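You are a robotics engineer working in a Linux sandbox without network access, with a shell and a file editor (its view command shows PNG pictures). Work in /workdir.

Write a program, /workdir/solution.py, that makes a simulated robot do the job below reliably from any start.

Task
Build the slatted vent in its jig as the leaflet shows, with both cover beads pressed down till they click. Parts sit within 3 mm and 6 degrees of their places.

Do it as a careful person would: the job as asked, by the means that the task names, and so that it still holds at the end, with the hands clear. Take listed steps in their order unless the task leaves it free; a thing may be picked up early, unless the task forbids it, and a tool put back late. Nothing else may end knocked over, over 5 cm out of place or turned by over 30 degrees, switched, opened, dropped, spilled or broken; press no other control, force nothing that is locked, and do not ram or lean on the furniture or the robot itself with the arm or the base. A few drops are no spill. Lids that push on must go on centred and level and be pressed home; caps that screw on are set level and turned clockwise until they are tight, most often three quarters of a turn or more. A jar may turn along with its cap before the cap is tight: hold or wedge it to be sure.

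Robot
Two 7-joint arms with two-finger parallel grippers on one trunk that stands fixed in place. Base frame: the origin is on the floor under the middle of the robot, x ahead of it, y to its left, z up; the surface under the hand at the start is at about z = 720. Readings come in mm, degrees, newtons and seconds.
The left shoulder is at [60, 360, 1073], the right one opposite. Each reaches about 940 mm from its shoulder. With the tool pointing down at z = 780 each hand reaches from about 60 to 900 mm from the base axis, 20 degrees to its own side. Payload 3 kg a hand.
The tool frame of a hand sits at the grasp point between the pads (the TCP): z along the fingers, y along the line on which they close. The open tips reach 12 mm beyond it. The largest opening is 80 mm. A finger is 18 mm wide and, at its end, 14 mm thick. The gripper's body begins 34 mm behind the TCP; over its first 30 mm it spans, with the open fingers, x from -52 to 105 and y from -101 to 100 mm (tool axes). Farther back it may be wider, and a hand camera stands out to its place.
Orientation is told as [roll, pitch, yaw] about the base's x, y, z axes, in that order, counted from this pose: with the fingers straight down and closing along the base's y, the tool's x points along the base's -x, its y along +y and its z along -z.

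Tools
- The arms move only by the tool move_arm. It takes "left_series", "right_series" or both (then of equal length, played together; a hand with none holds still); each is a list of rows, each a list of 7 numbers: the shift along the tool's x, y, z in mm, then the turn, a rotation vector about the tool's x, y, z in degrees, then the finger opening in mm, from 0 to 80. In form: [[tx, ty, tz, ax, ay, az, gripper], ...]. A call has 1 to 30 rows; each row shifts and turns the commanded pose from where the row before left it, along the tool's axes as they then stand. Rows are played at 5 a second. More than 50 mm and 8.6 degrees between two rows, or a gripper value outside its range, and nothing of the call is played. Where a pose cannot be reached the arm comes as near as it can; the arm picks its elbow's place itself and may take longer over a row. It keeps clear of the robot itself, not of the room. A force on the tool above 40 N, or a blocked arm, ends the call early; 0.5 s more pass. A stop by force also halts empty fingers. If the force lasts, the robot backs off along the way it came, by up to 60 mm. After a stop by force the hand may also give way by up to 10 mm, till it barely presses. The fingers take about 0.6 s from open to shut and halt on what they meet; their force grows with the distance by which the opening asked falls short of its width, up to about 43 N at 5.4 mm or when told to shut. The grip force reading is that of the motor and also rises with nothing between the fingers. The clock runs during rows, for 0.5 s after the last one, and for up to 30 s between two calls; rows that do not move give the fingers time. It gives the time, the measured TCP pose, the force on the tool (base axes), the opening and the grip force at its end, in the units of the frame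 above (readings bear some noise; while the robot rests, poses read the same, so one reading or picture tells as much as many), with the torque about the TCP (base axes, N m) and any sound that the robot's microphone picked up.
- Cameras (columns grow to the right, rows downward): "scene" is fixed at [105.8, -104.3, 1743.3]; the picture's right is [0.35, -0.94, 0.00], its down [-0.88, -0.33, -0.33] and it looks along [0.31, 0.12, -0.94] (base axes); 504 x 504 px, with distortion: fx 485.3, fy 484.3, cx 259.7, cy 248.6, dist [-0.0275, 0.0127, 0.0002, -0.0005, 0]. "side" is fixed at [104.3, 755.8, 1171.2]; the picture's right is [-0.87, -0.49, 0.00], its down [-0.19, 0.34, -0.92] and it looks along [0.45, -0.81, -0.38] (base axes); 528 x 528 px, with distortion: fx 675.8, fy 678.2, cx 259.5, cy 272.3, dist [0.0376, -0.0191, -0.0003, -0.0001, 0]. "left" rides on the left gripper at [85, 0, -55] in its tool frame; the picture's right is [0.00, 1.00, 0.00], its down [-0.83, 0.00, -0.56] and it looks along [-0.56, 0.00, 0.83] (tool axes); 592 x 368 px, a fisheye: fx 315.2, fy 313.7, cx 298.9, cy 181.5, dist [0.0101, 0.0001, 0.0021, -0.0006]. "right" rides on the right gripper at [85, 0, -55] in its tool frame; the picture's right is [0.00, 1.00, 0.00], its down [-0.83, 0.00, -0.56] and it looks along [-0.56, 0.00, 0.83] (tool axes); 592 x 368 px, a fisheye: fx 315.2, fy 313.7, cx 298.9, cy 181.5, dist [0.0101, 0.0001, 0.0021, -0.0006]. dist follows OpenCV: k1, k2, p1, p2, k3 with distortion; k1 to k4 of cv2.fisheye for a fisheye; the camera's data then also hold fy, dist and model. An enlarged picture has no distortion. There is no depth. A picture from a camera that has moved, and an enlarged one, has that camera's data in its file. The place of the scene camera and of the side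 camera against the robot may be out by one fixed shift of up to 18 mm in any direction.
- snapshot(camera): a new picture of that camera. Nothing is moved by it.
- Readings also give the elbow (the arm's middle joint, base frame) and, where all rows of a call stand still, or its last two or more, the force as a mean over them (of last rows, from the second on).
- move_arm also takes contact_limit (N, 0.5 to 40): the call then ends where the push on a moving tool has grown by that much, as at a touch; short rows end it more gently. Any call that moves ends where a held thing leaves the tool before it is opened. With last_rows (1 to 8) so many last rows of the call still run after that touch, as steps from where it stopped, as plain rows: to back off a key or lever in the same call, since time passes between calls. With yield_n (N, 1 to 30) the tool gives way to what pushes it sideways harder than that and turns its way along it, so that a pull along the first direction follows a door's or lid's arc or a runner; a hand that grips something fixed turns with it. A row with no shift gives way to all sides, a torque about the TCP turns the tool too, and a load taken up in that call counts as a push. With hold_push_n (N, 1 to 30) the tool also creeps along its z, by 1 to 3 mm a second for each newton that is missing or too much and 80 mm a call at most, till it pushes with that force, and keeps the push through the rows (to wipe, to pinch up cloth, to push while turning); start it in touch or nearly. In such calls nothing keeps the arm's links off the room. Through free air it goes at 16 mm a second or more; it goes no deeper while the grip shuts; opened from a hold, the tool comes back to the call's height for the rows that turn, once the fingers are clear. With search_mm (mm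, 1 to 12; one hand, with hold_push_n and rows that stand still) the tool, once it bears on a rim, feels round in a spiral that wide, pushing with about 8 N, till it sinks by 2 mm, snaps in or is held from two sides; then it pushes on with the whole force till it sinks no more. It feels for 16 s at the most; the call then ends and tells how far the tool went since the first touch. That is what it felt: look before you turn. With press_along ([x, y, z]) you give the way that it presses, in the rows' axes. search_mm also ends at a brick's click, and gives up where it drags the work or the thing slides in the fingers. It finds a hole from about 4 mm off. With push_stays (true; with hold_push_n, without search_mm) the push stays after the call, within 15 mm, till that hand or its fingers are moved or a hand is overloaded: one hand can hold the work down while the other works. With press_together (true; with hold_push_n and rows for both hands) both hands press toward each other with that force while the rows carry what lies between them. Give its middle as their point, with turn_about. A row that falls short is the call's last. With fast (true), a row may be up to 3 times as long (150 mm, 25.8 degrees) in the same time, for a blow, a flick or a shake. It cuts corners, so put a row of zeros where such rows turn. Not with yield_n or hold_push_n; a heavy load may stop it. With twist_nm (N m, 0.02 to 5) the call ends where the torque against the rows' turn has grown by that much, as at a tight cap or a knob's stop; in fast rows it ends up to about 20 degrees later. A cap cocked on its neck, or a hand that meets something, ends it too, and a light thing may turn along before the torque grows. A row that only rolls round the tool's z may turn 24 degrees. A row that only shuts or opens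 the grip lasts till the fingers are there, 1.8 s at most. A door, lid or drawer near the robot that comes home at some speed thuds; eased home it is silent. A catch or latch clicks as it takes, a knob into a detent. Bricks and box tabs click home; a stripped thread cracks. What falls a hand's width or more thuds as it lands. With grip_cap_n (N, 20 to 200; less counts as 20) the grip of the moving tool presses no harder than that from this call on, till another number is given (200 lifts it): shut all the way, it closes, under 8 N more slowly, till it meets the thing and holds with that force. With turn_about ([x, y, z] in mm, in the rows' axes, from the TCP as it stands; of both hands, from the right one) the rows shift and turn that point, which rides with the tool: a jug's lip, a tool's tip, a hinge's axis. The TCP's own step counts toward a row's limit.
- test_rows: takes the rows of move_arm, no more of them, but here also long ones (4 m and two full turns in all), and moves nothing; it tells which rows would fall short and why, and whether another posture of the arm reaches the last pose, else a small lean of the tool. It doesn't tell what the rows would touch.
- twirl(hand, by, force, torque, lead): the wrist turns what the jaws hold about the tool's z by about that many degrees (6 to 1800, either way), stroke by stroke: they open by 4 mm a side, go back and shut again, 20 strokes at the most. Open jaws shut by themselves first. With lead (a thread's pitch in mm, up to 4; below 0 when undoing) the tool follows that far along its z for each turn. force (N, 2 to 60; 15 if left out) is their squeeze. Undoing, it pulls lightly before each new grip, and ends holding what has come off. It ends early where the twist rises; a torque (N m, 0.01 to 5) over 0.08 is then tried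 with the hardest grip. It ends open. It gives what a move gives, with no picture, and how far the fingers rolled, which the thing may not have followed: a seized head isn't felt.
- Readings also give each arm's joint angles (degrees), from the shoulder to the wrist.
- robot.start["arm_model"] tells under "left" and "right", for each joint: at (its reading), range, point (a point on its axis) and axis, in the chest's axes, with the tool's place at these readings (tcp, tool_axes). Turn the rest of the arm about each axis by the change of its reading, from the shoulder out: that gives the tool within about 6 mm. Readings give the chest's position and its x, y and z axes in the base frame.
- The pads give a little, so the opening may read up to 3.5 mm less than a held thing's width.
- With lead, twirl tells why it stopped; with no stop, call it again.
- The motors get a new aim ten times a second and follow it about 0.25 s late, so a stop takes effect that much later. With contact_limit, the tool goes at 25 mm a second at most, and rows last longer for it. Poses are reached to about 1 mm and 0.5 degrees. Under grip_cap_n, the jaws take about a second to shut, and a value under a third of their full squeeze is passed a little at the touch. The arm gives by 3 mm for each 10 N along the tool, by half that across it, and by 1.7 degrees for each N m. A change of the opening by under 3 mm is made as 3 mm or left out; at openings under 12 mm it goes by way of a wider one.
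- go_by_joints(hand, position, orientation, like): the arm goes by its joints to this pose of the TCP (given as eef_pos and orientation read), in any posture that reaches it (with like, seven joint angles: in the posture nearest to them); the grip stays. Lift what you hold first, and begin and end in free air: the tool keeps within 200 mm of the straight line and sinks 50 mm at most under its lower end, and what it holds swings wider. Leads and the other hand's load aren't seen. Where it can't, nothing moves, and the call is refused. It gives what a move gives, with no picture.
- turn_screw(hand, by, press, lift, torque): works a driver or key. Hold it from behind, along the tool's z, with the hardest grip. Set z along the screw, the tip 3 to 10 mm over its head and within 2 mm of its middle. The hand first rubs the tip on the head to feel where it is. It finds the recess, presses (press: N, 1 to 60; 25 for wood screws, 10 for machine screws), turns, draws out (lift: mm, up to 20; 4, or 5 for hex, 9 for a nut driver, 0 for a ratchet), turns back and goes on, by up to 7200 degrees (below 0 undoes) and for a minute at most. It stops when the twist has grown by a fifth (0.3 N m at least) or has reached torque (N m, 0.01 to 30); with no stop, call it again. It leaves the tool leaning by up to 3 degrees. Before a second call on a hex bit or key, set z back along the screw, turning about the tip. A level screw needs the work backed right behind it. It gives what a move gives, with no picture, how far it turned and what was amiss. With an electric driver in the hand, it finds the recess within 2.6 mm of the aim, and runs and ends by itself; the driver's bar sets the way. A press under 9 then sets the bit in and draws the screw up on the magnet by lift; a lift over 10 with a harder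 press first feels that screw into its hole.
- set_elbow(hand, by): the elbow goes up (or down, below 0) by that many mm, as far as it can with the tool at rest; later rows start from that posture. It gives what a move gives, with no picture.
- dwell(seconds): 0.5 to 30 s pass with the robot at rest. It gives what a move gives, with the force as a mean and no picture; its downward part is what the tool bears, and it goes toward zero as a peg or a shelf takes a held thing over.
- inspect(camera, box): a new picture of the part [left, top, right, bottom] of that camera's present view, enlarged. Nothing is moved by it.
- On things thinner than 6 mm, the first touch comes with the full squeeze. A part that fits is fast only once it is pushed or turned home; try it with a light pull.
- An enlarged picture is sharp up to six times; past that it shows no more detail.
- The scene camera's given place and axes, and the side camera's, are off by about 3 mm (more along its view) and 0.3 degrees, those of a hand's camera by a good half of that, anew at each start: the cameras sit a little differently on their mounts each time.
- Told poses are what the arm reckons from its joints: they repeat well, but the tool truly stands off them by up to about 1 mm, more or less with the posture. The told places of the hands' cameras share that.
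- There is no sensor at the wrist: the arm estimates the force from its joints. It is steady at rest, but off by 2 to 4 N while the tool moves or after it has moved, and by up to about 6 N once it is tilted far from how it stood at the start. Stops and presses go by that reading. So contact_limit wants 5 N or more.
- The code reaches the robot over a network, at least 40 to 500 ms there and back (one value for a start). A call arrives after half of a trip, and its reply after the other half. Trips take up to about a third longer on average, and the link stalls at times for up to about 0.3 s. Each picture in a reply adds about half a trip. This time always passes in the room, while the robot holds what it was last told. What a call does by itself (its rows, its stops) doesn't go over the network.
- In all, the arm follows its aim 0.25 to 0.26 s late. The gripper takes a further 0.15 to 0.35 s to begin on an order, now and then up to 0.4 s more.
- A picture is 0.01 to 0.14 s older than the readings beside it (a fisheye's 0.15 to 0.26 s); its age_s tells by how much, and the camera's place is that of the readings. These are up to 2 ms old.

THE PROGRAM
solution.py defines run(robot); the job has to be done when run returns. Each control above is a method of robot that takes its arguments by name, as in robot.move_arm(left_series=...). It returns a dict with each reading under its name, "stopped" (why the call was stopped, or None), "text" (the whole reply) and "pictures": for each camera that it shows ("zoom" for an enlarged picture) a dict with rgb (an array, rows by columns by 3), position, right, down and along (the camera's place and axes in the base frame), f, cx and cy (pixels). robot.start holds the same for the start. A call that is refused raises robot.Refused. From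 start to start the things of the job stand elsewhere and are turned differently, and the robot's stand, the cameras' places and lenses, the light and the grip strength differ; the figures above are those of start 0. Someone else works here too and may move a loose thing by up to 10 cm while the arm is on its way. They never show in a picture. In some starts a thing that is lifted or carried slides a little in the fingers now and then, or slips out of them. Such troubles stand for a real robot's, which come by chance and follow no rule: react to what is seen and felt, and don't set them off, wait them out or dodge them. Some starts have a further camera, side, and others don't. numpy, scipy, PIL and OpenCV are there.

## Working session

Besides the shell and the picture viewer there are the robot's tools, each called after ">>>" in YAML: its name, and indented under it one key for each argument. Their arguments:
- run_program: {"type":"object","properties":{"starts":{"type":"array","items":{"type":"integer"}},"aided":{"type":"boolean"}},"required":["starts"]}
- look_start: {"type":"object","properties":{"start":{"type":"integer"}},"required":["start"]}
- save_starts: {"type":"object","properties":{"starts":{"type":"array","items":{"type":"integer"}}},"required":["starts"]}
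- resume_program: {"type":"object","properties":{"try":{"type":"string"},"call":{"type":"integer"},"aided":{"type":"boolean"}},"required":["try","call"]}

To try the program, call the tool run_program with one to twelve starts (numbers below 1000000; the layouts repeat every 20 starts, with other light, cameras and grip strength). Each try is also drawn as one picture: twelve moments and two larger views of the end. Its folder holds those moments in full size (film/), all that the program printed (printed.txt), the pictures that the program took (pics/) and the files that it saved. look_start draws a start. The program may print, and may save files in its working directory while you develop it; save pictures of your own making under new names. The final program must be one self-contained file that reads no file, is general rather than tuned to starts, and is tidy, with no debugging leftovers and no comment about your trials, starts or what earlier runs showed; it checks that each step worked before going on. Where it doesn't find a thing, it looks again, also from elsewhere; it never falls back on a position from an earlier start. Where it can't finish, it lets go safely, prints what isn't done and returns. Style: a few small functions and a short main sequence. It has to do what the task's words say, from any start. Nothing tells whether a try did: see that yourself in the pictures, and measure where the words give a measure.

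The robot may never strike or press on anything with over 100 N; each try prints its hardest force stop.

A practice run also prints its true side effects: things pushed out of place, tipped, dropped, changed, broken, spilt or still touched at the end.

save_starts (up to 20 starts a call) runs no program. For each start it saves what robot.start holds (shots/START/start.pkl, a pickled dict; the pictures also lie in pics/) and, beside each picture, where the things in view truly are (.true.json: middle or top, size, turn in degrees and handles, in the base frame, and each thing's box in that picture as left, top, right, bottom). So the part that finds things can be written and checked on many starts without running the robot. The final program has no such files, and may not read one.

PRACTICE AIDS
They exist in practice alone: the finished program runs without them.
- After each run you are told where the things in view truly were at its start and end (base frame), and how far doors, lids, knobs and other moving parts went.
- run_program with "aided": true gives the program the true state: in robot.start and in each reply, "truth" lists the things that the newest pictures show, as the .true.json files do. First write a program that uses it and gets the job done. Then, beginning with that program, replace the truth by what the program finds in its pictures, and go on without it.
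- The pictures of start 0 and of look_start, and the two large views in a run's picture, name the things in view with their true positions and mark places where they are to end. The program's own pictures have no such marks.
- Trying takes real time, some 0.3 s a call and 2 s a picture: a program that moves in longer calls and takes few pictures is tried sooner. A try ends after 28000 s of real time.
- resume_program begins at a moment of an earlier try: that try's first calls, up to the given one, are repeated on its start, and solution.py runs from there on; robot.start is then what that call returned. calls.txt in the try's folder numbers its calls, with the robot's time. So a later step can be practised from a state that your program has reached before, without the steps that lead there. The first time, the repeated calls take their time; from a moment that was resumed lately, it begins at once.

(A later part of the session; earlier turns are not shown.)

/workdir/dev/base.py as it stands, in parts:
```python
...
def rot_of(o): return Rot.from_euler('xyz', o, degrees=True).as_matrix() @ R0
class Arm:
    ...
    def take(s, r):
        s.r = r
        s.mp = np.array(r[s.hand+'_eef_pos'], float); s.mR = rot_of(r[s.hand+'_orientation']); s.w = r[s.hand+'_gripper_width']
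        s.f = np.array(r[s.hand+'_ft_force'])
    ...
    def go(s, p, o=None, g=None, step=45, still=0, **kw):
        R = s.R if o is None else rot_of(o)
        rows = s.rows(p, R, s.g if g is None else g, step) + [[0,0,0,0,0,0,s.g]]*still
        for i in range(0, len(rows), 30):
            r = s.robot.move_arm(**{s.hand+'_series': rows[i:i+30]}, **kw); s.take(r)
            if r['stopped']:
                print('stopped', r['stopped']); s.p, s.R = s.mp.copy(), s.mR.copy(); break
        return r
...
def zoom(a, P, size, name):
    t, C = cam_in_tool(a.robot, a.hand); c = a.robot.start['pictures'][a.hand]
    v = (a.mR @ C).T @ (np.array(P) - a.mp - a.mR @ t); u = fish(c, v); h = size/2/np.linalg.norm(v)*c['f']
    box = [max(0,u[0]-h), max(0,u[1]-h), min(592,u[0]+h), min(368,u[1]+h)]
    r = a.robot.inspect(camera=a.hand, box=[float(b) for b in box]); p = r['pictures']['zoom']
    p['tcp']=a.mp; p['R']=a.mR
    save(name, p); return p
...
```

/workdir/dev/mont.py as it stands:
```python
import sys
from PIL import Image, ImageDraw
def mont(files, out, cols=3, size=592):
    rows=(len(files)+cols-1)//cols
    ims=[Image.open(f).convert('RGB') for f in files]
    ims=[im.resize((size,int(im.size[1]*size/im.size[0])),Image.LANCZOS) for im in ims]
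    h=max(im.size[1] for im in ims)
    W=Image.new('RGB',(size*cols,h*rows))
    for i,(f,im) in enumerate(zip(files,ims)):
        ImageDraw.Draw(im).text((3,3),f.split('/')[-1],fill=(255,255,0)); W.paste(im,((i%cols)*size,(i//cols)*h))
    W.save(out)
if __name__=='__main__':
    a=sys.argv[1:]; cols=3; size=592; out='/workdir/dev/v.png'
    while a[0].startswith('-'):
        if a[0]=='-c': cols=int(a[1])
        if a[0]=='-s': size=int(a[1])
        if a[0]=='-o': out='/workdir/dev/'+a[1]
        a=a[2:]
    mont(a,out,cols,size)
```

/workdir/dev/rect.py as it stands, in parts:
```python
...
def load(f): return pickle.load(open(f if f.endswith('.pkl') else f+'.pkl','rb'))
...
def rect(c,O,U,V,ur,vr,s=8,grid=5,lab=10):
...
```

>>> run_program:
  starts: [4]

```text
start 4: the program ran to its end; ended at 83 s after 102 calls; force stops 0; side effects: none; picture: runs/005_start4/film.png
truly, at the start (base frame, mm): far vent stile middle [610.0, 40.0, 759.0], turned -90.0 degrees; dovetailed rail middle [427.0, -150.0, 755.0], turned -90.0 degrees; dovetailed rail middle [593.0, -150.0, 755.0], turned -90.0 degrees; vent slat middle [395.0, 275.0, 754.0], turned 0.0 degrees; vent slat middle [437.0, 275.0, 754.0], turned 0.0 degrees; vent slat middle [479.0, 275.0, 754.0], turned 0.0 degrees; vent slat middle [521.0, 275.0, 754.0], turned 0.0 degrees; vent slat middle [563.0, 275.0, 754.0], turned 0.0 degrees; vent slat middle [605.0, 275.0, 754.0], turned 0.0 degrees; walnut cover bead middle [490.0, -218.0, 753.0], turned 0.0 degrees; walnut cover bead middle [490.0, -265.0, 753.0], turned 0.0 degrees; vent leaflet middle [824.0, 45.0, 853.0], turned -94.0 degrees; folded orange t-shirt middle [520.0, 611.0, 749.0], turned -89.0 degrees; buffing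 cloth middle [848.0, -364.0, 739.0], its own corners [[828.0, -212.0, 729.0], [837.0, -374.0, 721.0], [895.0, -473.0, 721.0], [774.0, -336.0, 721.0]], 27% lying open; folded orange t-shirt middle [526.0, 603.0, 729.0], turned -91.0 degrees; vent kit board middle [510.0, 40.0, 734.0], turned -90.0 degrees
truly, at the end (base frame, mm): far vent stile middle [525.0, 40.0, 759.0], turned -90.0 degrees; dovetailed rail middle [427.0, -152.0, 755.0], turned -93.0 degrees; dovetailed rail middle [593.0, -150.0, 755.0], turned -90.0 degrees; vent slat middle [450.0, 25.0, 756.0], turned 90.0 degrees; vent slat middle [437.0, 275.0, 754.0], turned 0.0 degrees; vent slat middle [479.0, 275.0, 754.0], turned 0.0 degrees; vent slat middle [521.0, 275.0, 754.0], turned 0.0 degrees; vent slat middle [563.0, 275.0, 754.0], turned 0.0 degrees; vent slat middle [605.0, 275.0, 754.0], turned 0.0 degrees; walnut cover bead middle [490.0, -218.0, 753.0], turned 0.0 degrees; walnut cover bead middle [490.0, -265.0, 753.0], turned 0.0 degrees; near vent stile middle [375.0, 40.0, 759.0], turned -90.0 degrees; vent kit board middle [510.0, 40.0, 734.0], turned -90.0 degrees; vent leaflet middle [824.0, 45.0, 853.0], turned -94.0 degrees
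d pose now lies on the row's line, as far along as the tool got
open err [ 0.2 -0.2  0.1] [-0.   0.3  0.1] f [-0.3 -0.2  1.9] w 40.0 0.1 33.5
  fine0 err [-0.6  0.1 -0.2] [ 0.1 -0.  -0.1] f [ 0.9 -0.9  1.6] w 40.0 0.0 38.3
  fine0 err [0.1 0.  0.5] [-0.4  0.1  0.3] f [ 0.  -0.3  2.3] w 40.0 0.1 39.6
  fine1 err [ 0.3 -0.4 -0.7] [ 0.3 -0.2 -0.2] f [-0.4 -0.9  0.4] w 40.0 0.0 40.4
grip err [ 0.3 -0.5 -0.7] [ 0.2 -0.1 -0.2] f [-0.6 -0.9  0.8] w 17.2 37.2 42.2
stopped stopped in row 2 (right hand): the held thing left the tool; the commanded pose is now the measured one
  fine0 err [-0.1 -0.1 -0.5] [-0.1  0.1  0.2] f [-0.4 -0.6  0.8] w 0.0 28.6 44.2
  fine1 err [-0.3  0.1  0.2] [ 0.   0.  -0.3] f [-1.  -0.6  2.3] w 0.0 28.6 45.1
  fine2 err [-0.2  0.1  0.2] [0.  0.  0.3] f [-0.4 -0.6  2.6] w 0.0 28.4 45.9
  fine3 err [0.7 0.6 0.1] [ 0.   0.  -0.3] f [ 0.1 -1.6  1.9] w 0.0 28.4 46.6
down err [ 0.4  0.3 -2.4] [ 0.   0.  -0.2] f [-0.1  0.1  3.2] w 0.0 28.6 52.0
 -0.2]
right_ft_force: [-0.1, 0.1, 3.2]
right_ft_torque: [-0.06, -0.21, 0.11]
right_gripper_width: 0.0
right_gripper_force: 28.6
right_joint angles: [30.6, 26.6, 5.0, 137.4, -7.9, 16.1, 42.8]
right_elbow: [242.0, -245.0, 1318.9]
right joints allow a turn about the tool's z of: [130.0, -290.0]
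chest position: [-0.2, 0.1, 1072.9]
chest axes: [[1.0, 0.0, 0.0001], [0.0, 1.0, 0.0], [-0.0001, 0.0, 1.0]]
  fine0 err [0.4 1.  0.4] [-0.1 -0.1  0. ] f [ 0.7 -0.3  1.2] w 30.4 0.1 61.6
  fine0 err [-0.6 -0.5  0. ] [-0.1  0.1 -0. ] f [ 1.3  0.9 -0.4] w 30.4 0.1 63.0
  fine1 err [-0.1  0.4 -0.5] [-0.1  0.1  0.1] f [ 1.4 -1.2 -0.4] w 30.4 0.1 63.8
grip err [0.3 0.3 0.6] [0.2 0.2 0.1] f [ 1.   0.  -0.7] w 5.2 37.2 65.8
  fine0 err [-0.3   0.2   0.36] [-0.1 -0.3 -0.1] f [ 1.4  0.1 -0.5] w 5.2 37.0 71.6
  fine0 err [-0.1  -0.5  -0.14] [-0.   0.3  0.4] f [ 0.7  0.  -0.2] w 5.2 36.8 72.4
  fine1 err [ 0.5   0.4  -0.54] [0.2 0.  0. ] f [ 2.5 -1.  -1.1] w 5.2 36.8 73.1
  fine2 err [-0.6  -0.1   0.26] [-0.2 -0.3 -0.1] f [ 2.   0.7 -1. ] w 5.2 37.2 73.9
down err [ -0.5    8.   -12.44] [-0.1 -0.3 -0.1] f [ 1.1 -0.2  2.5] w 5.2 37.3 77.1
, 0.0, -0.2]
right_ft_force: [-0.8, -0.3, 1.4]
right_ft_torque: [-0.02, -0.16, 0.07]
right_gripper_width: 30.0
right_gripper_force: 0.1
right_joint angles: [5.8, -22.0, -12.0, 152.9, -5.9, 48.8, -1.2]
right_elbow: [18.0, -381.0, 1396.0]
left joints allow a turn about the tool's z of: [290.0, -100.0]
chest position: [-0.1, 0.1, 1072.9]
chest axes: [[1.0, 0.0, 0.0], [0.0, 1.0, 0.0], [0.0, 0.0, 1.0]]
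```

```bash
cd /workdir/runs/005_start4; head -42 printed.txt | cut -c1-220; python3 ../../dev/mont.py -c 4 -s 460 above.png stile.png stileB.png stileB0.png railabove.png rail.png slatabove.png slat.png slatB.png slatC.png slatD.png slatE.png slatB0.png slatC0.png side0.png sideB0.png
```

```text
arrive err [0.2 0.3 1.1] [ 0.  -0.1  0.1] f [-0.9  0.6  1.9] w 44.8 0.1 4.4
still err [0.1 0.2 1. ] [0. 0. 0.] f [-1.   0.7  1.3] w 44.8 0.1 5.8
  fine0 err [ 0.1  0.3 -0.3] [0. 0. 0.] f [-1.7  0.3  2. ] w 44.8 0.0 6.6
  fine1 err [ 0.1  0.2 -0.1] [0. 0. 0.] f [-1.5  0.3  1.9] w 44.8 0.1 7.4
  fine2 err [ 0.1  0.2 -0.1] [0. 0. 0.] f [-1.5  0.1  1.9] w 44.8 0.1 8.1
  fine3 err [-0.8 -0.4  0. ] [-0.  -0.1  0. ] f [-0.8  0.6  1.6] w 44.8 0.1 8.9
[0.3, 0, 0] err [-0.2 -1.4  0.1] [0. 0. 0.] f [-1.1  0.9  0.9] w 44.8 0.0 9.7
[0.6, 0, 0] err [ 0.5 -0.8  0.1] [0. 0. 0.] f [-1.9  1.5  1.1] w 44.8 0.0 10.4
[0.3, 0, 0] err [ 0.5 -0.8  0.1] [0. 0. 0.] f [-1.8  1.4  1. ] w 44.8 0.1 11.2
[0, 0, 0] err [-0.3 -1.4  0.4] [-0.  -0.1  0. ] f [-1.4  1.2  2.1] w 44.8 0.0 12.0
[0, 0.3, 0] err [-0.7 -0.4  0.3] [0. 0. 0.] f [-1.4  0.8  2. ] w 44.8 0.1 12.8
[0, 0.6, 0] err [-0.7 -0.5  0.2] [0. 0. 0.] f [-1.4  0.7  2.3] w 44.8 0.0 13.5
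[0, 0.3, 0] err [-0.7 -0.5  0.3] [0. 0. 0.] f [-1.3  1.   2.1] w 44.8 0.0 14.3
[0, 0, 0] err [-0.7 -0.5  0.3] [0. 0. 0.] f [-1.4  0.7  2. ] w 44.8 0.1 15.1
[0, 0, -10] err [ -0.5  -0.4 -10. ] [0. 0. 0.] f [-1.4 -0.5  3.5] w 44.8 0.1 15.9
[0, 0, -20] err [ -0.4  -1.1 -20. ] [0. 0. 0.] f [-1.9 -0.6  1.9] w 44.8 0.1 17.4
[0, 0, -10] err [-0.6 -0.9 -9.4] [0. 0. 0.] f [-1.6 -0.2  0.8] w 44.8 0.1 18.9
  fine0 err [ 0.2  0.7 -0.5] [0. 0. 0.] f [ 1.1 -0.3  0.2] w 44.8 0.1 19.7
  fine1 err [ 0.2 -0.6  0.3] [0. 0. 0.] f [ 0.  -0.5 -0.8] w 44.8 0.0 20.6
  fine0 err [0.1 0.8 0. ] [0. 0. 0.] f [-0.1 -0.5  1.3] w 44.8 0.1 22.0
  fine1 err [-0.5 -0.5 -0.1] [0. 0. 0.] f [-0.8 -0.6  0.7] w 44.8 0.1 22.7
grip err [-0.1 -0.6  0.3] [-0.  -0.1  0. ] f [-0.2 -0.3  0.8] w 20.0 36.9 24.5
  fine0 err [-0.2 -0.2  1.3] [-0.  -0.2  0. ] f [ 0.3 -0.6 -0.3] w 20.0 37.2 26.6
  fine1 err [ 0.8  0.7 -0.1] [-0.  -0.1  0. ] f [ 0.  -0.6 -0.8] w 20.0 37.1 27.4
  fine2 err [ 0.1  0.2 -0.3] [-0.2  0.4 -0. ] f [ 0.2 -0.3 -0.4] w 20.0 36.9 28.2
stopped stopped in row 12 (right hand): the force on the tool changed by as much as was asked; the commanded pose now lies on the row's line, as far along as the tool got
down err [ 0.2 -0.2  0.1] [-0.   0.3  0.1] f [-1.8 -1.3  5. ] w 20.0 36.8 31.9
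2, 17.2, 110.2, -21.2, 31.9, -35.6]
right_elbow: [297.1, -232.9, 1259.0]
right joints allow a turn about the tool's z of: [200.0, -200.0]
chest position: [-0.1, 0.1, 1072.9]
chest axes: [[1.0, 0.0, 0.0], [0.0, 1.0, 0.0], [0.0, 0.0, 1.0]]
stopped in row 12 (right hand): the force on the tool changed by as much as was asked; the commanded pose now lies on the row's line, as far along as the tool got
open err [ 0.2 -0.2  0.1] [-0.   0.3  0.1] f [-0.3 -0.2  1.9] w 40.0 0.1 33.5
  fine0 err [-0.6  0.1 -0.2] [ 0.1 -0.  -0.1] f [ 0.9 -0.9  1.6] w 40.0 0.0 38.3
  fine0 err [0.1 0.  0.5] [-0.4  0.1  0.3] f [ 0.  -0.3  2.3] w 40.0 0.1 39.6
  fine1 err [ 0.3 -0.4 -0.7] [ 0.3 -0.2 -0.2] f [-0.4 -0.9  0.4] w 40.0 0.0 40.4
grip err [ 0.3 -0.5 -0.7] [ 0.2 -0.1 -0.2] f [-0.6 -0.9  0.8] w 17.2 37.2 42.2
stopped stopped in row 2 (right hand): the held thing left the tool; the commanded pose is now the measured one
  fine0 err [-0.1 -0.1 -0.5] [-0.1  0.1  0.2] f [-0.4 -0.6  0.8] w 0.0 28.6 44.2
  fine1 err [-0.3  0.1  0.2] [ 0.   0.  -0.3] f [-1.  -0.6  2.3] w 0.0 28.6 45.1
  fine2 err [-0.2  0.1  0.2] [0.  0.  0.3] f [-0.4 -0.6  2.6] w 0.0 28.4 45.9
```

View /workdir/dev/v.png

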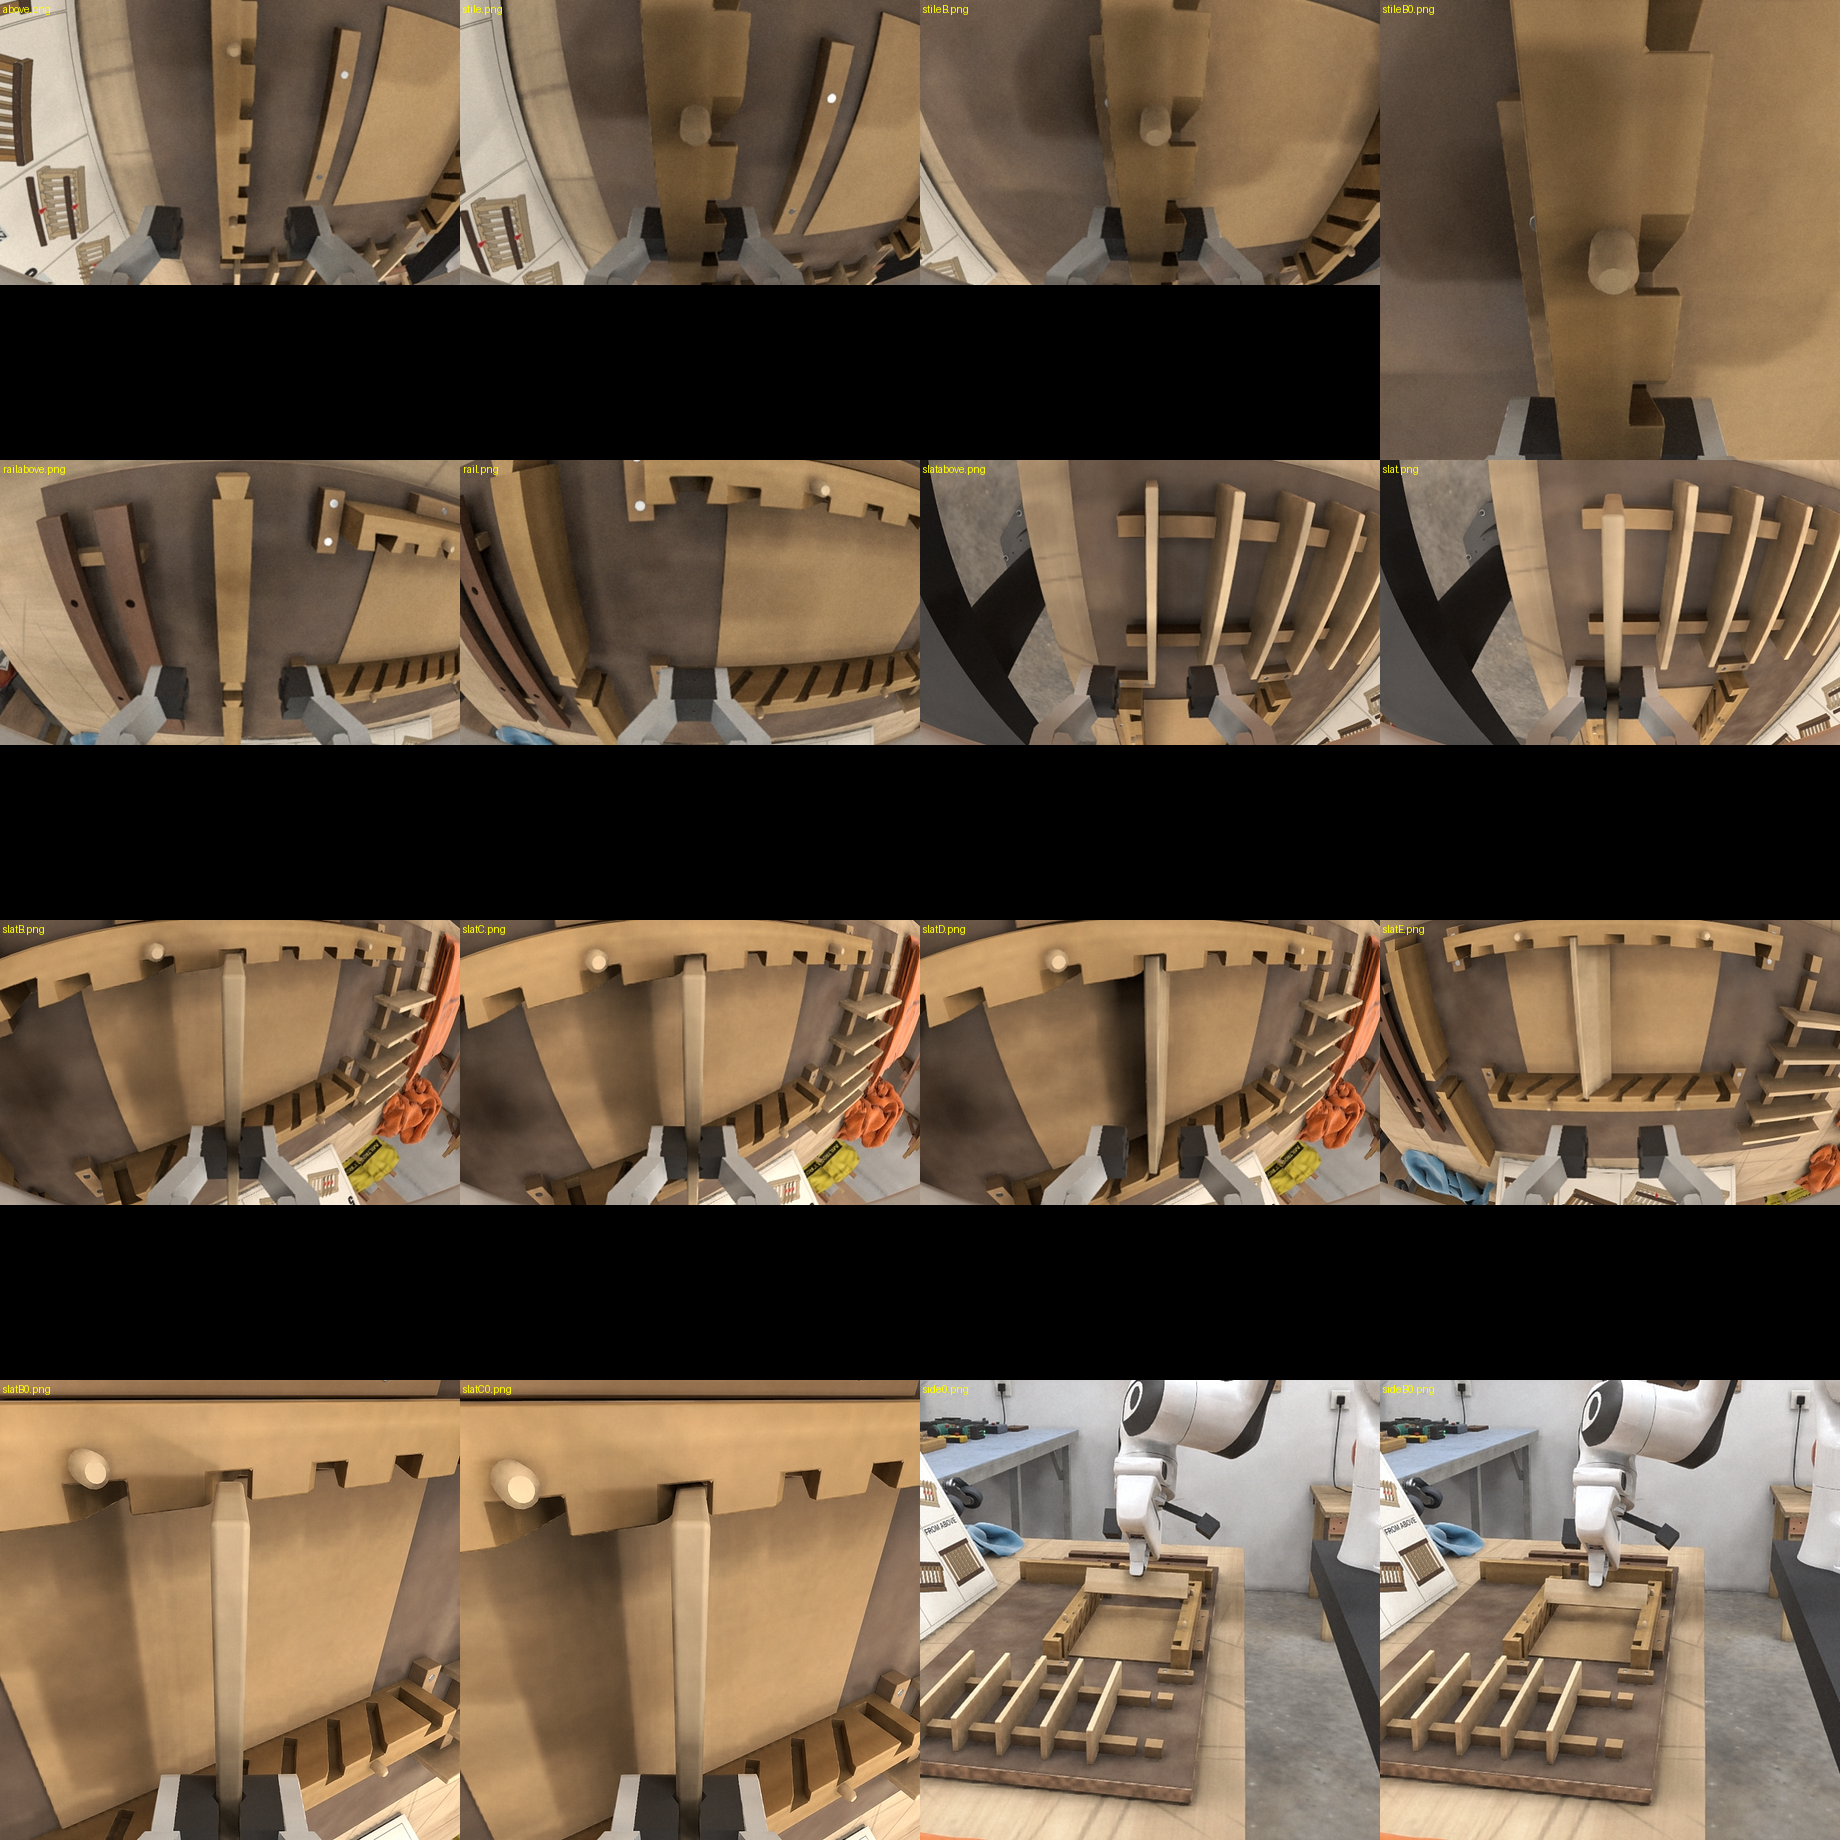

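```bash
cd /workdir; cat dev/base.py > solution.py; cat >> solution.py <<'E'
def err(a,p,o):
    return np.r_[a.mp-p,np.degrees(Rot.from_matrix(a.mR@rot_of(o).T).as_rotvec())]
def path(a,pts,still=0,**kw):
    rows=[]
    for p,o in pts: rows+=a.rows(p,rot_of(o),a.g)
    rows+=[[0,0,0,0,0,0,a.g]]*still
    r=a.robot.move_arm(**{a.hand+'_series':rows},**kw); a.take(r); return r
def run(robot):
    np.set_printoptions(precision=2,suppress=True,linewidth=200)
    L, R = Arm(robot,'left'), Arm(robot,'right')
    R.go([520,-120,950],[0,0,90],g=20)
    L.go([500,250,1000],[0,0,0]); 
    L.go([520,130,935],[0,-40,-90],still=2); print(L.mp,L.r['left_orientation'],R.mp,R.r['right_orientation'],R.w)
    zoom(L,R.mp+[0,0,20],260,'hand0'); zoom(L,R.mp+[0,0,10],90,'hand1'); 
    R.go(R.p,[0,0,0],still=2); print(R.mp,R.r['right_orientation']); zoom(L,R.mp+[0,0,20],260,'hand2'); zoom(L,R.mp+[0,0,10],90,'hand3')
    L.go([450,400,1000],[0,0,0])
    rng=np.random.default_rng(0)
    o=np.array([0,0,0.])
    for name in ['plain','slow','dither','guarded']:
        E=[]
        for k in range(8):
            p=np.array([450,-60,830.])+rng.normal(0,3,3); o=rng.normal(0,.5,3)
            R.go(p+[0,0,15]+rng.normal(0,3,3),o+rng.normal(0,1,3))
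            if name=='plain': path(R,[(p,o)])
            if name=='slow': R.go(p,o,step=1.5)
            if name=='guarded': R.go(p,o,step=3,contact_limit=10)
            if name=='dither':
                path(R,[(p+a*np.array([np.cos(i*2.1),np.sin(i*2.1),np.cos(i*2.1+1)]),o+a*.4*np.array([np.sin(i*2.1),np.cos(i*2.1),np.sin(i*2.1+1)])) for i,a in enumerate(np.linspace(2.5,0,12))])
            e=err(R,p,o); 
            R.go(p+[0,0,-2],o); e2=err(R,p+[0,0,-2],o)
            E.append(np.r_[e,e2]); print(name,e,e2,R.r['right_joint angles'])
        E=np.array(E); print(name,'mean',E.mean(0),'\n   sd',E.std(0))
E
```

```text
(no output)
```

>>> run_program:
  starts: [4]

```text
start 4: the program ran to its end; ended at 131 s after 105 calls; force stops 0; side effects: none; picture: runs/006_start4/film.png
truly, at the start (base frame, mm): far vent stile middle [610.0, 40.0, 759.0], turned -90.0 degrees; dovetailed rail middle [427.0, -150.0, 755.0], turned -90.0 degrees; dovetailed rail middle [593.0, -150.0, 755.0], turned -90.0 degrees; vent slat middle [395.0, 275.0, 754.0], turned 0.0 degrees; vent slat middle [437.0, 275.0, 754.0], turned 0.0 degrees; vent slat middle [479.0, 275.0, 754.0], turned 0.0 degrees; vent slat middle [521.0, 275.0, 754.0], turned 0.0 degrees; vent slat middle [563.0, 275.0, 754.0], turned 0.0 degrees; vent slat middle [605.0, 275.0, 754.0], turned 0.0 degrees; walnut cover bead middle [490.0, -218.0, 753.0], turned 0.0 degrees; walnut cover bead middle [490.0, -265.0, 753.0], turned 0.0 degrees; vent leaflet middle [824.0, 45.0, 853.0], turned -94.0 degrees; folded orange t-shirt middle [520.0, 611.0, 749.0], turned -89.0 degrees; buffing cloth middle [848.0, -364.0, 739.0], its own corners [[828.0, -212.0, 729.0], [837.0, -374.0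, 721.0], [895.0, -473.0, 721.0], [774.0, -336.0, 721.0]], 27% lying open; folded orange t-shirt middle [526.0, 603.0, 729.0], turned -91.0 degrees; vent kit board middle [510.0, 40.0, 734.0], turned -90.0 degrees
truly, at the end (base frame, mm): far vent stile middle [610.0, 40.0, 759.0], turned -90.0 degrees; dovetailed rail middle [427.0, -150.0, 755.0], turned -90.0 degrees; dovetailed rail middle [593.0, -150.0, 755.0], turned -90.0 degrees; vent slat middle [395.0, 275.0, 754.0], turned 0.0 degrees; vent slat middle [437.0, 275.0, 754.0], turned 0.0 degrees; vent slat middle [479.0, 275.0, 754.0], turned 0.0 degrees; vent slat middle [521.0, 275.0, 754.0], turned 0.0 degrees; vent slat middle [563.0, 275.0, 754.0], turned 0.0 degrees; vent slat middle [605.0, 275.0, 754.0], turned 0.0 degrees; walnut cover bead middle [490.0, -218.0, 753.0], turned 0.0 degrees; walnut cover bead middle [490.0, -265.0, 753.0], turned 0.0 degrees; near vent stile middle [375.0, 40.0, 759.0], turned -90.0 degrees; vent kit board middle [510.0, 40.0, 734.0], turned -90.0 degrees; folded orange t-shirt middle [520.0, 611.0, 749.0], turned -89.0 degrees; folded orange t-shirt middle [526.0, 603.0, 729.0], turned -91.0 degrees; vent leaflet middle [824.0, 45.0, 853.0], turned -94.0 degrees
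.4, 24.3, 43.8]
slow mean [-0.22  0.92  0.21  0.07 -0.04  0.06 -0.08  0.87  0.13  0.08 -0.03  0.05] 
   sd [0.26 0.72 0.24 0.11 0.16 0.17 0.32 0.54 0.34 0.11 0.15 0.17]
dither [ 0.04  1.05 -0.05  0.28  0.04 -0.  ] [-0.16  1.25 -0.25  0.28  0.14 -0.  ] [23.9, 17.7, 12.3, 138.8, -8.1, 23.0, 43.3]
dither [-0.02  1.83 -0.29 -0.15  0.03  0.31] [-0.02  1.93 -0.49 -0.15  0.03  0.31] [25.0, 17.7, 11.4, 138.0, -9.9, 25.3, 43.8]
dither [ 0.22  1.58 -0.7  -0.04 -0.16  0.01] [ 0.12  1.48 -0.4  -0.04 -0.16  0.01] [23.9, 17.7, 12.3, 139.4, -6.8, 22.4, 42.9]
dither [-0.18  1.01 -0.4   0.14  0.    0.3 ] [ 0.12  0.81 -0.4   0.14 -0.1   0.3 ] [25.1, 17.6, 11.3, 138.5, -8.4, 25.2, 42.5]
dither [-0.09  1.44  0.14 -0.06 -0.08  0.4 ] [-0.29  1.24 -0.06 -0.06 -0.08  0.4 ] [24.8, 17.5, 11.5, 137.6, -7.3, 26.3, 41.9]
dither [ 0.    1.66 -0.61  0.07  0.13  0.12] [ 0.    1.46 -0.11  0.07  0.13  0.12] [25.1, 17.1, 11.1, 138.7, -7.3, 24.2, 42.2]
dither [ 0.12  1.8  -0.17  0.29 -0.09  0.32] [ 0.12  1.9   0.23  0.29 -0.09  0.32] [26.6, 17.7, 10.2, 138.6, -8.6, 23.4, 44.4]
dither [ 0.7   1.63  0.56  0.09 -0.03  0.39] [ 0.3   1.43  0.36  0.09 -0.03  0.39] [25.2, 17.8, 11.1, 138.9, -6.7, 23.5, 41.8]
dither mean [ 0.1   1.5  -0.19  0.08 -0.02  0.23  0.02  1.44 -0.14  0.08 -0.02  0.23] 
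   sd [0.25 0.29 0.38 0.15 0.09 0.15 0.17 0.34 0.29 0.15 0.1  0.15]
guarded [-0.28  1.8   0.11 -0.08 -0.32  0.32] [-0.18  1.7  -0.29 -0.08 -0.32  0.32] [27.1, 18.0, 10.0, 138.1, -8.9, 25.0, 44.1]
guarded [ 0.39  1.69 -0.28 -0.21 -0.03  0.11] [ 0.39  1.79  0.22 -0.11 -0.03  0.11] [27.5, 17.8, 9.5, 136.7, -9.8, 27.3, 45.2]
guarded [-0.09  2.12  0.41  0.01 -0.4   0.35] [ 0.01  1.82  0.41  0.11 -0.4   0.35] [26.1, 16.8, 10.2, 138.9, -8.1, 24.0, 43.0]
guarded [ 0.53  1.84  0.04 -0.11  0.07  0.35] [ 0.93  1.74  0.34 -0.11  0.07  0.35] [26.1, 17.5, 10.4, 137.8, -7.7, 25.5, 42.9]
guarded [ 0.54  1.82  0.53  0.15 -0.18  0.08] [ 0.64  2.02  1.03  0.15 -0.18  0.08] [26.8, 16.6, 9.8, 138.7, -9.0, 25.0, 44.0]
guarded [0.33 2.53 0.59 0.09 0.1  0.04] [ 0.33  2.63  0.59  0.09 -0.    0.04] [25.7, 18.6, 10.7, 137.8, -6.6, 23.3, 42.3]
guarded [ 0.63  2.2   0.96  0.39 -0.19 -0.01] [ 0.43  2.2   0.96  0.39 -0.19 -0.01] [27.1, 16.9, 10.5, 138.7, -7.8, 24.3, 44.8]
guarded [0.5  1.9  0.38 0.2  0.03 0.34] [0.8  1.7  0.48 0.2  0.03 0.34] [26.2, 18.5, 10.7, 137.2, -7.4, 25.2, 42.5]
guarded mean [ 0.32  1.99  0.34  0.05 -0.12  0.2   0.42  1.95  0.47  0.08 -0.13  0.2 ] 
   sd [0.31 0.26 0.35 0.18 0.17 0.15 0.35 0.31 0.39 0.16 0.16 0.15]
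```

```bash
cd /workdir/runs/006_start4; head -22 printed.txt | cut -c1-140; cat > /workdir/dev/m4.py <<'E'
import sys; sys.path.insert(0,'/workdir/dev')
from rect import *
D='/workdir/runs/006_start4/'
P=np.array([520,-120,950.])
a=rect(load(D+'hand0'),P,[1,0,0],[0,0,-1],(-130,130),(-130,20),s=3.4,grid=10,lab=20)
b=rect(load(D+'hand2'),P,[1,0,0],[0,0,-1],(-130,130),(-130,20),s=3.4,grid=10,lab=20)
c=rect(load(D+'hand1'),P+[0,9,0],[1,0,0],[0,0,-1],(-50,50),(-42,16),s=8.84)
d=rect(load(D+'hand3'),P+[0,20,0],[1,0,0],[0,0,-1],(-50,50),(-42,16),s=8.84)
w=min(x.shape[1] for x in (a,b,c,d))
cv2.imwrite('/workdir/dev/v.png',np.vstack([np.hstack([a[:,:w],b[:,:w]]),np.hstack([c[:,:w],d[:,:w]])]))
E
python3 /workdir/dev/m4.py
```

```text
[520.3 130.2 935.3] [-0.4, -40.2, -89.5] [ 519.7 -119.5  950.9] [-0.2, 0.0, 90.1] 20.4
[ 520.  -119.8  951.1] [0.1, -0.1, -0.1]
plain [ 0.12 -0.1   0.48  0.05 -0.23  0.02] [ 0.12 -0.1   0.38  0.05 -0.23  0.02] [23.4, 17.0, 12.9, 139.0, -9.7, 24.3, 44.3]
plain [ 0.08  0.56  0.74  0.27  0.07 -0.14] [ 0.08  0.36  0.44  0.27  0.07 -0.14] [24.0, 17.3, 12.7, 139.7, -9.8, 23.6, 45.5]
plain [-0.71  0.62  0.03 -0.14 -0.07  0.09] [-0.11  0.32 -0.07 -0.14 -0.07  0.09] [24.1, 18.1, 12.2, 138.0, -10.6, 24.8, 45.2]
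plain [ 0.06  0.39  0.65  0.35 -0.07  0.05] [-0.04  0.59  0.75  0.35 -0.07  0.05] [22.7, 16.7, 13.6, 139.8, -8.6, 23.0, 42.8]
plain [-0.1   0.35  0.33  0.1   0.2   0.07] [-0.1   0.45  0.43  0.1   0.2   0.07] [23.7, 18.1, 12.8, 137.0, -9.7, 26.1, 44.2]
plain [ 0.01  0.51  1.08 -0.05  0.14 -0.07] [ 0.11  0.11  0.58 -0.15  0.14  0.03] [23.2, 16.3, 13.0, 139.0, -8.6, 25.8, 43.7]
plain [-0.21 -0.15  0.63  0.16 -0.07 -0.07] [ 0.39  0.25  0.63  0.06 -0.07 -0.07] [23.7, 16.7, 12.4, 138.4, -9.8, 25.7, 44.1]
plain [-0.07 -0.09  0.96 -0.05  0.08 -0.04] [ 0.13  0.01  0.96 -0.05 -0.02 -0.04] [23.5, 16.7, 13.2, 139.5, -8.8, 23.8, 43.4]
plain mean [-0.1   0.26  0.61  0.09  0.01 -0.01  0.07  0.25  0.51  0.06 -0.01  0.  ] 
   sd [0.25 0.3  0.31 0.16 0.13 0.08 0.15 0.22 0.28 0.17 0.13 0.07]
slow [-0.48 -0.44  0.02 -0.1   0.15 -0.09] [-0.38 -0.04  0.02 -0.1   0.15 -0.09] [24.0, 18.0, 12.2, 138.3, -9.9, 25.2, 44.2]
slow [ 0.15  0.24 -0.06  0.05  0.04 -0.  ] [ 0.45  0.14 -0.46  0.15  0.04 -0.1 ] [24.0, 17.3, 12.8, 139.5, -9.1, 23.8, 44.6]
slow [-0.46  0.67  0.47  0.01 -0.33 -0.12] [-0.36  0.77  0.57  0.01 -0.33 -0.12] [24.9, 17.7, 11.8, 137.9, -10.4, 25.2, 46.0]
slow [0.22 0.93 0.54 0.08 0.1  0.32] [0.12 1.03 0.54 0.08 0.1  0.32] [23.2, 17.9, 13.5, 137.8, -7.6, 25.3, 42.0]
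slow [-0.26  1.48  0.4   0.05  0.   -0.14] [-0.16  1.48  0.3   0.05  0.   -0.14] [24.3, 18.3, 12.0, 138.6, -9.9, 23.5, 44.3]
slow [-0.1   1.32 -0.04  0.3   0.04  0.05] [ 0.2   1.52 -0.24  0.3   0.04  0.05] [24.7, 18.3, 11.8, 137.7, -9.9, 25.5, 45.0]
slow [-0.44  1.15 -0.    0.18 -0.06  0.21] [-0.54  1.25 -0.    0.18 -0.06  0.21] [23.6, 17.7, 12.9, 137.4, -8.1, 25.8, 42.8]
slow [-0.39  2.03  0.36  0.   -0.28  0.24] [ 0.01  0.83  0.26  0.   -0.18  0.24] [24.1, 16.8, 12.1, 139.2, -9.4, 24.3, 43.8]
slow mean [-0.22  0.92  0.21  0.07 -0.04  0.06 -0.08  0.87  0.13  0.08 -0.03  0.05] 
   sd [0.26 0.72 0.24 0.11 0.16 0.17 0.32 0.54 0.34 0.11 0.15 0.17]
```

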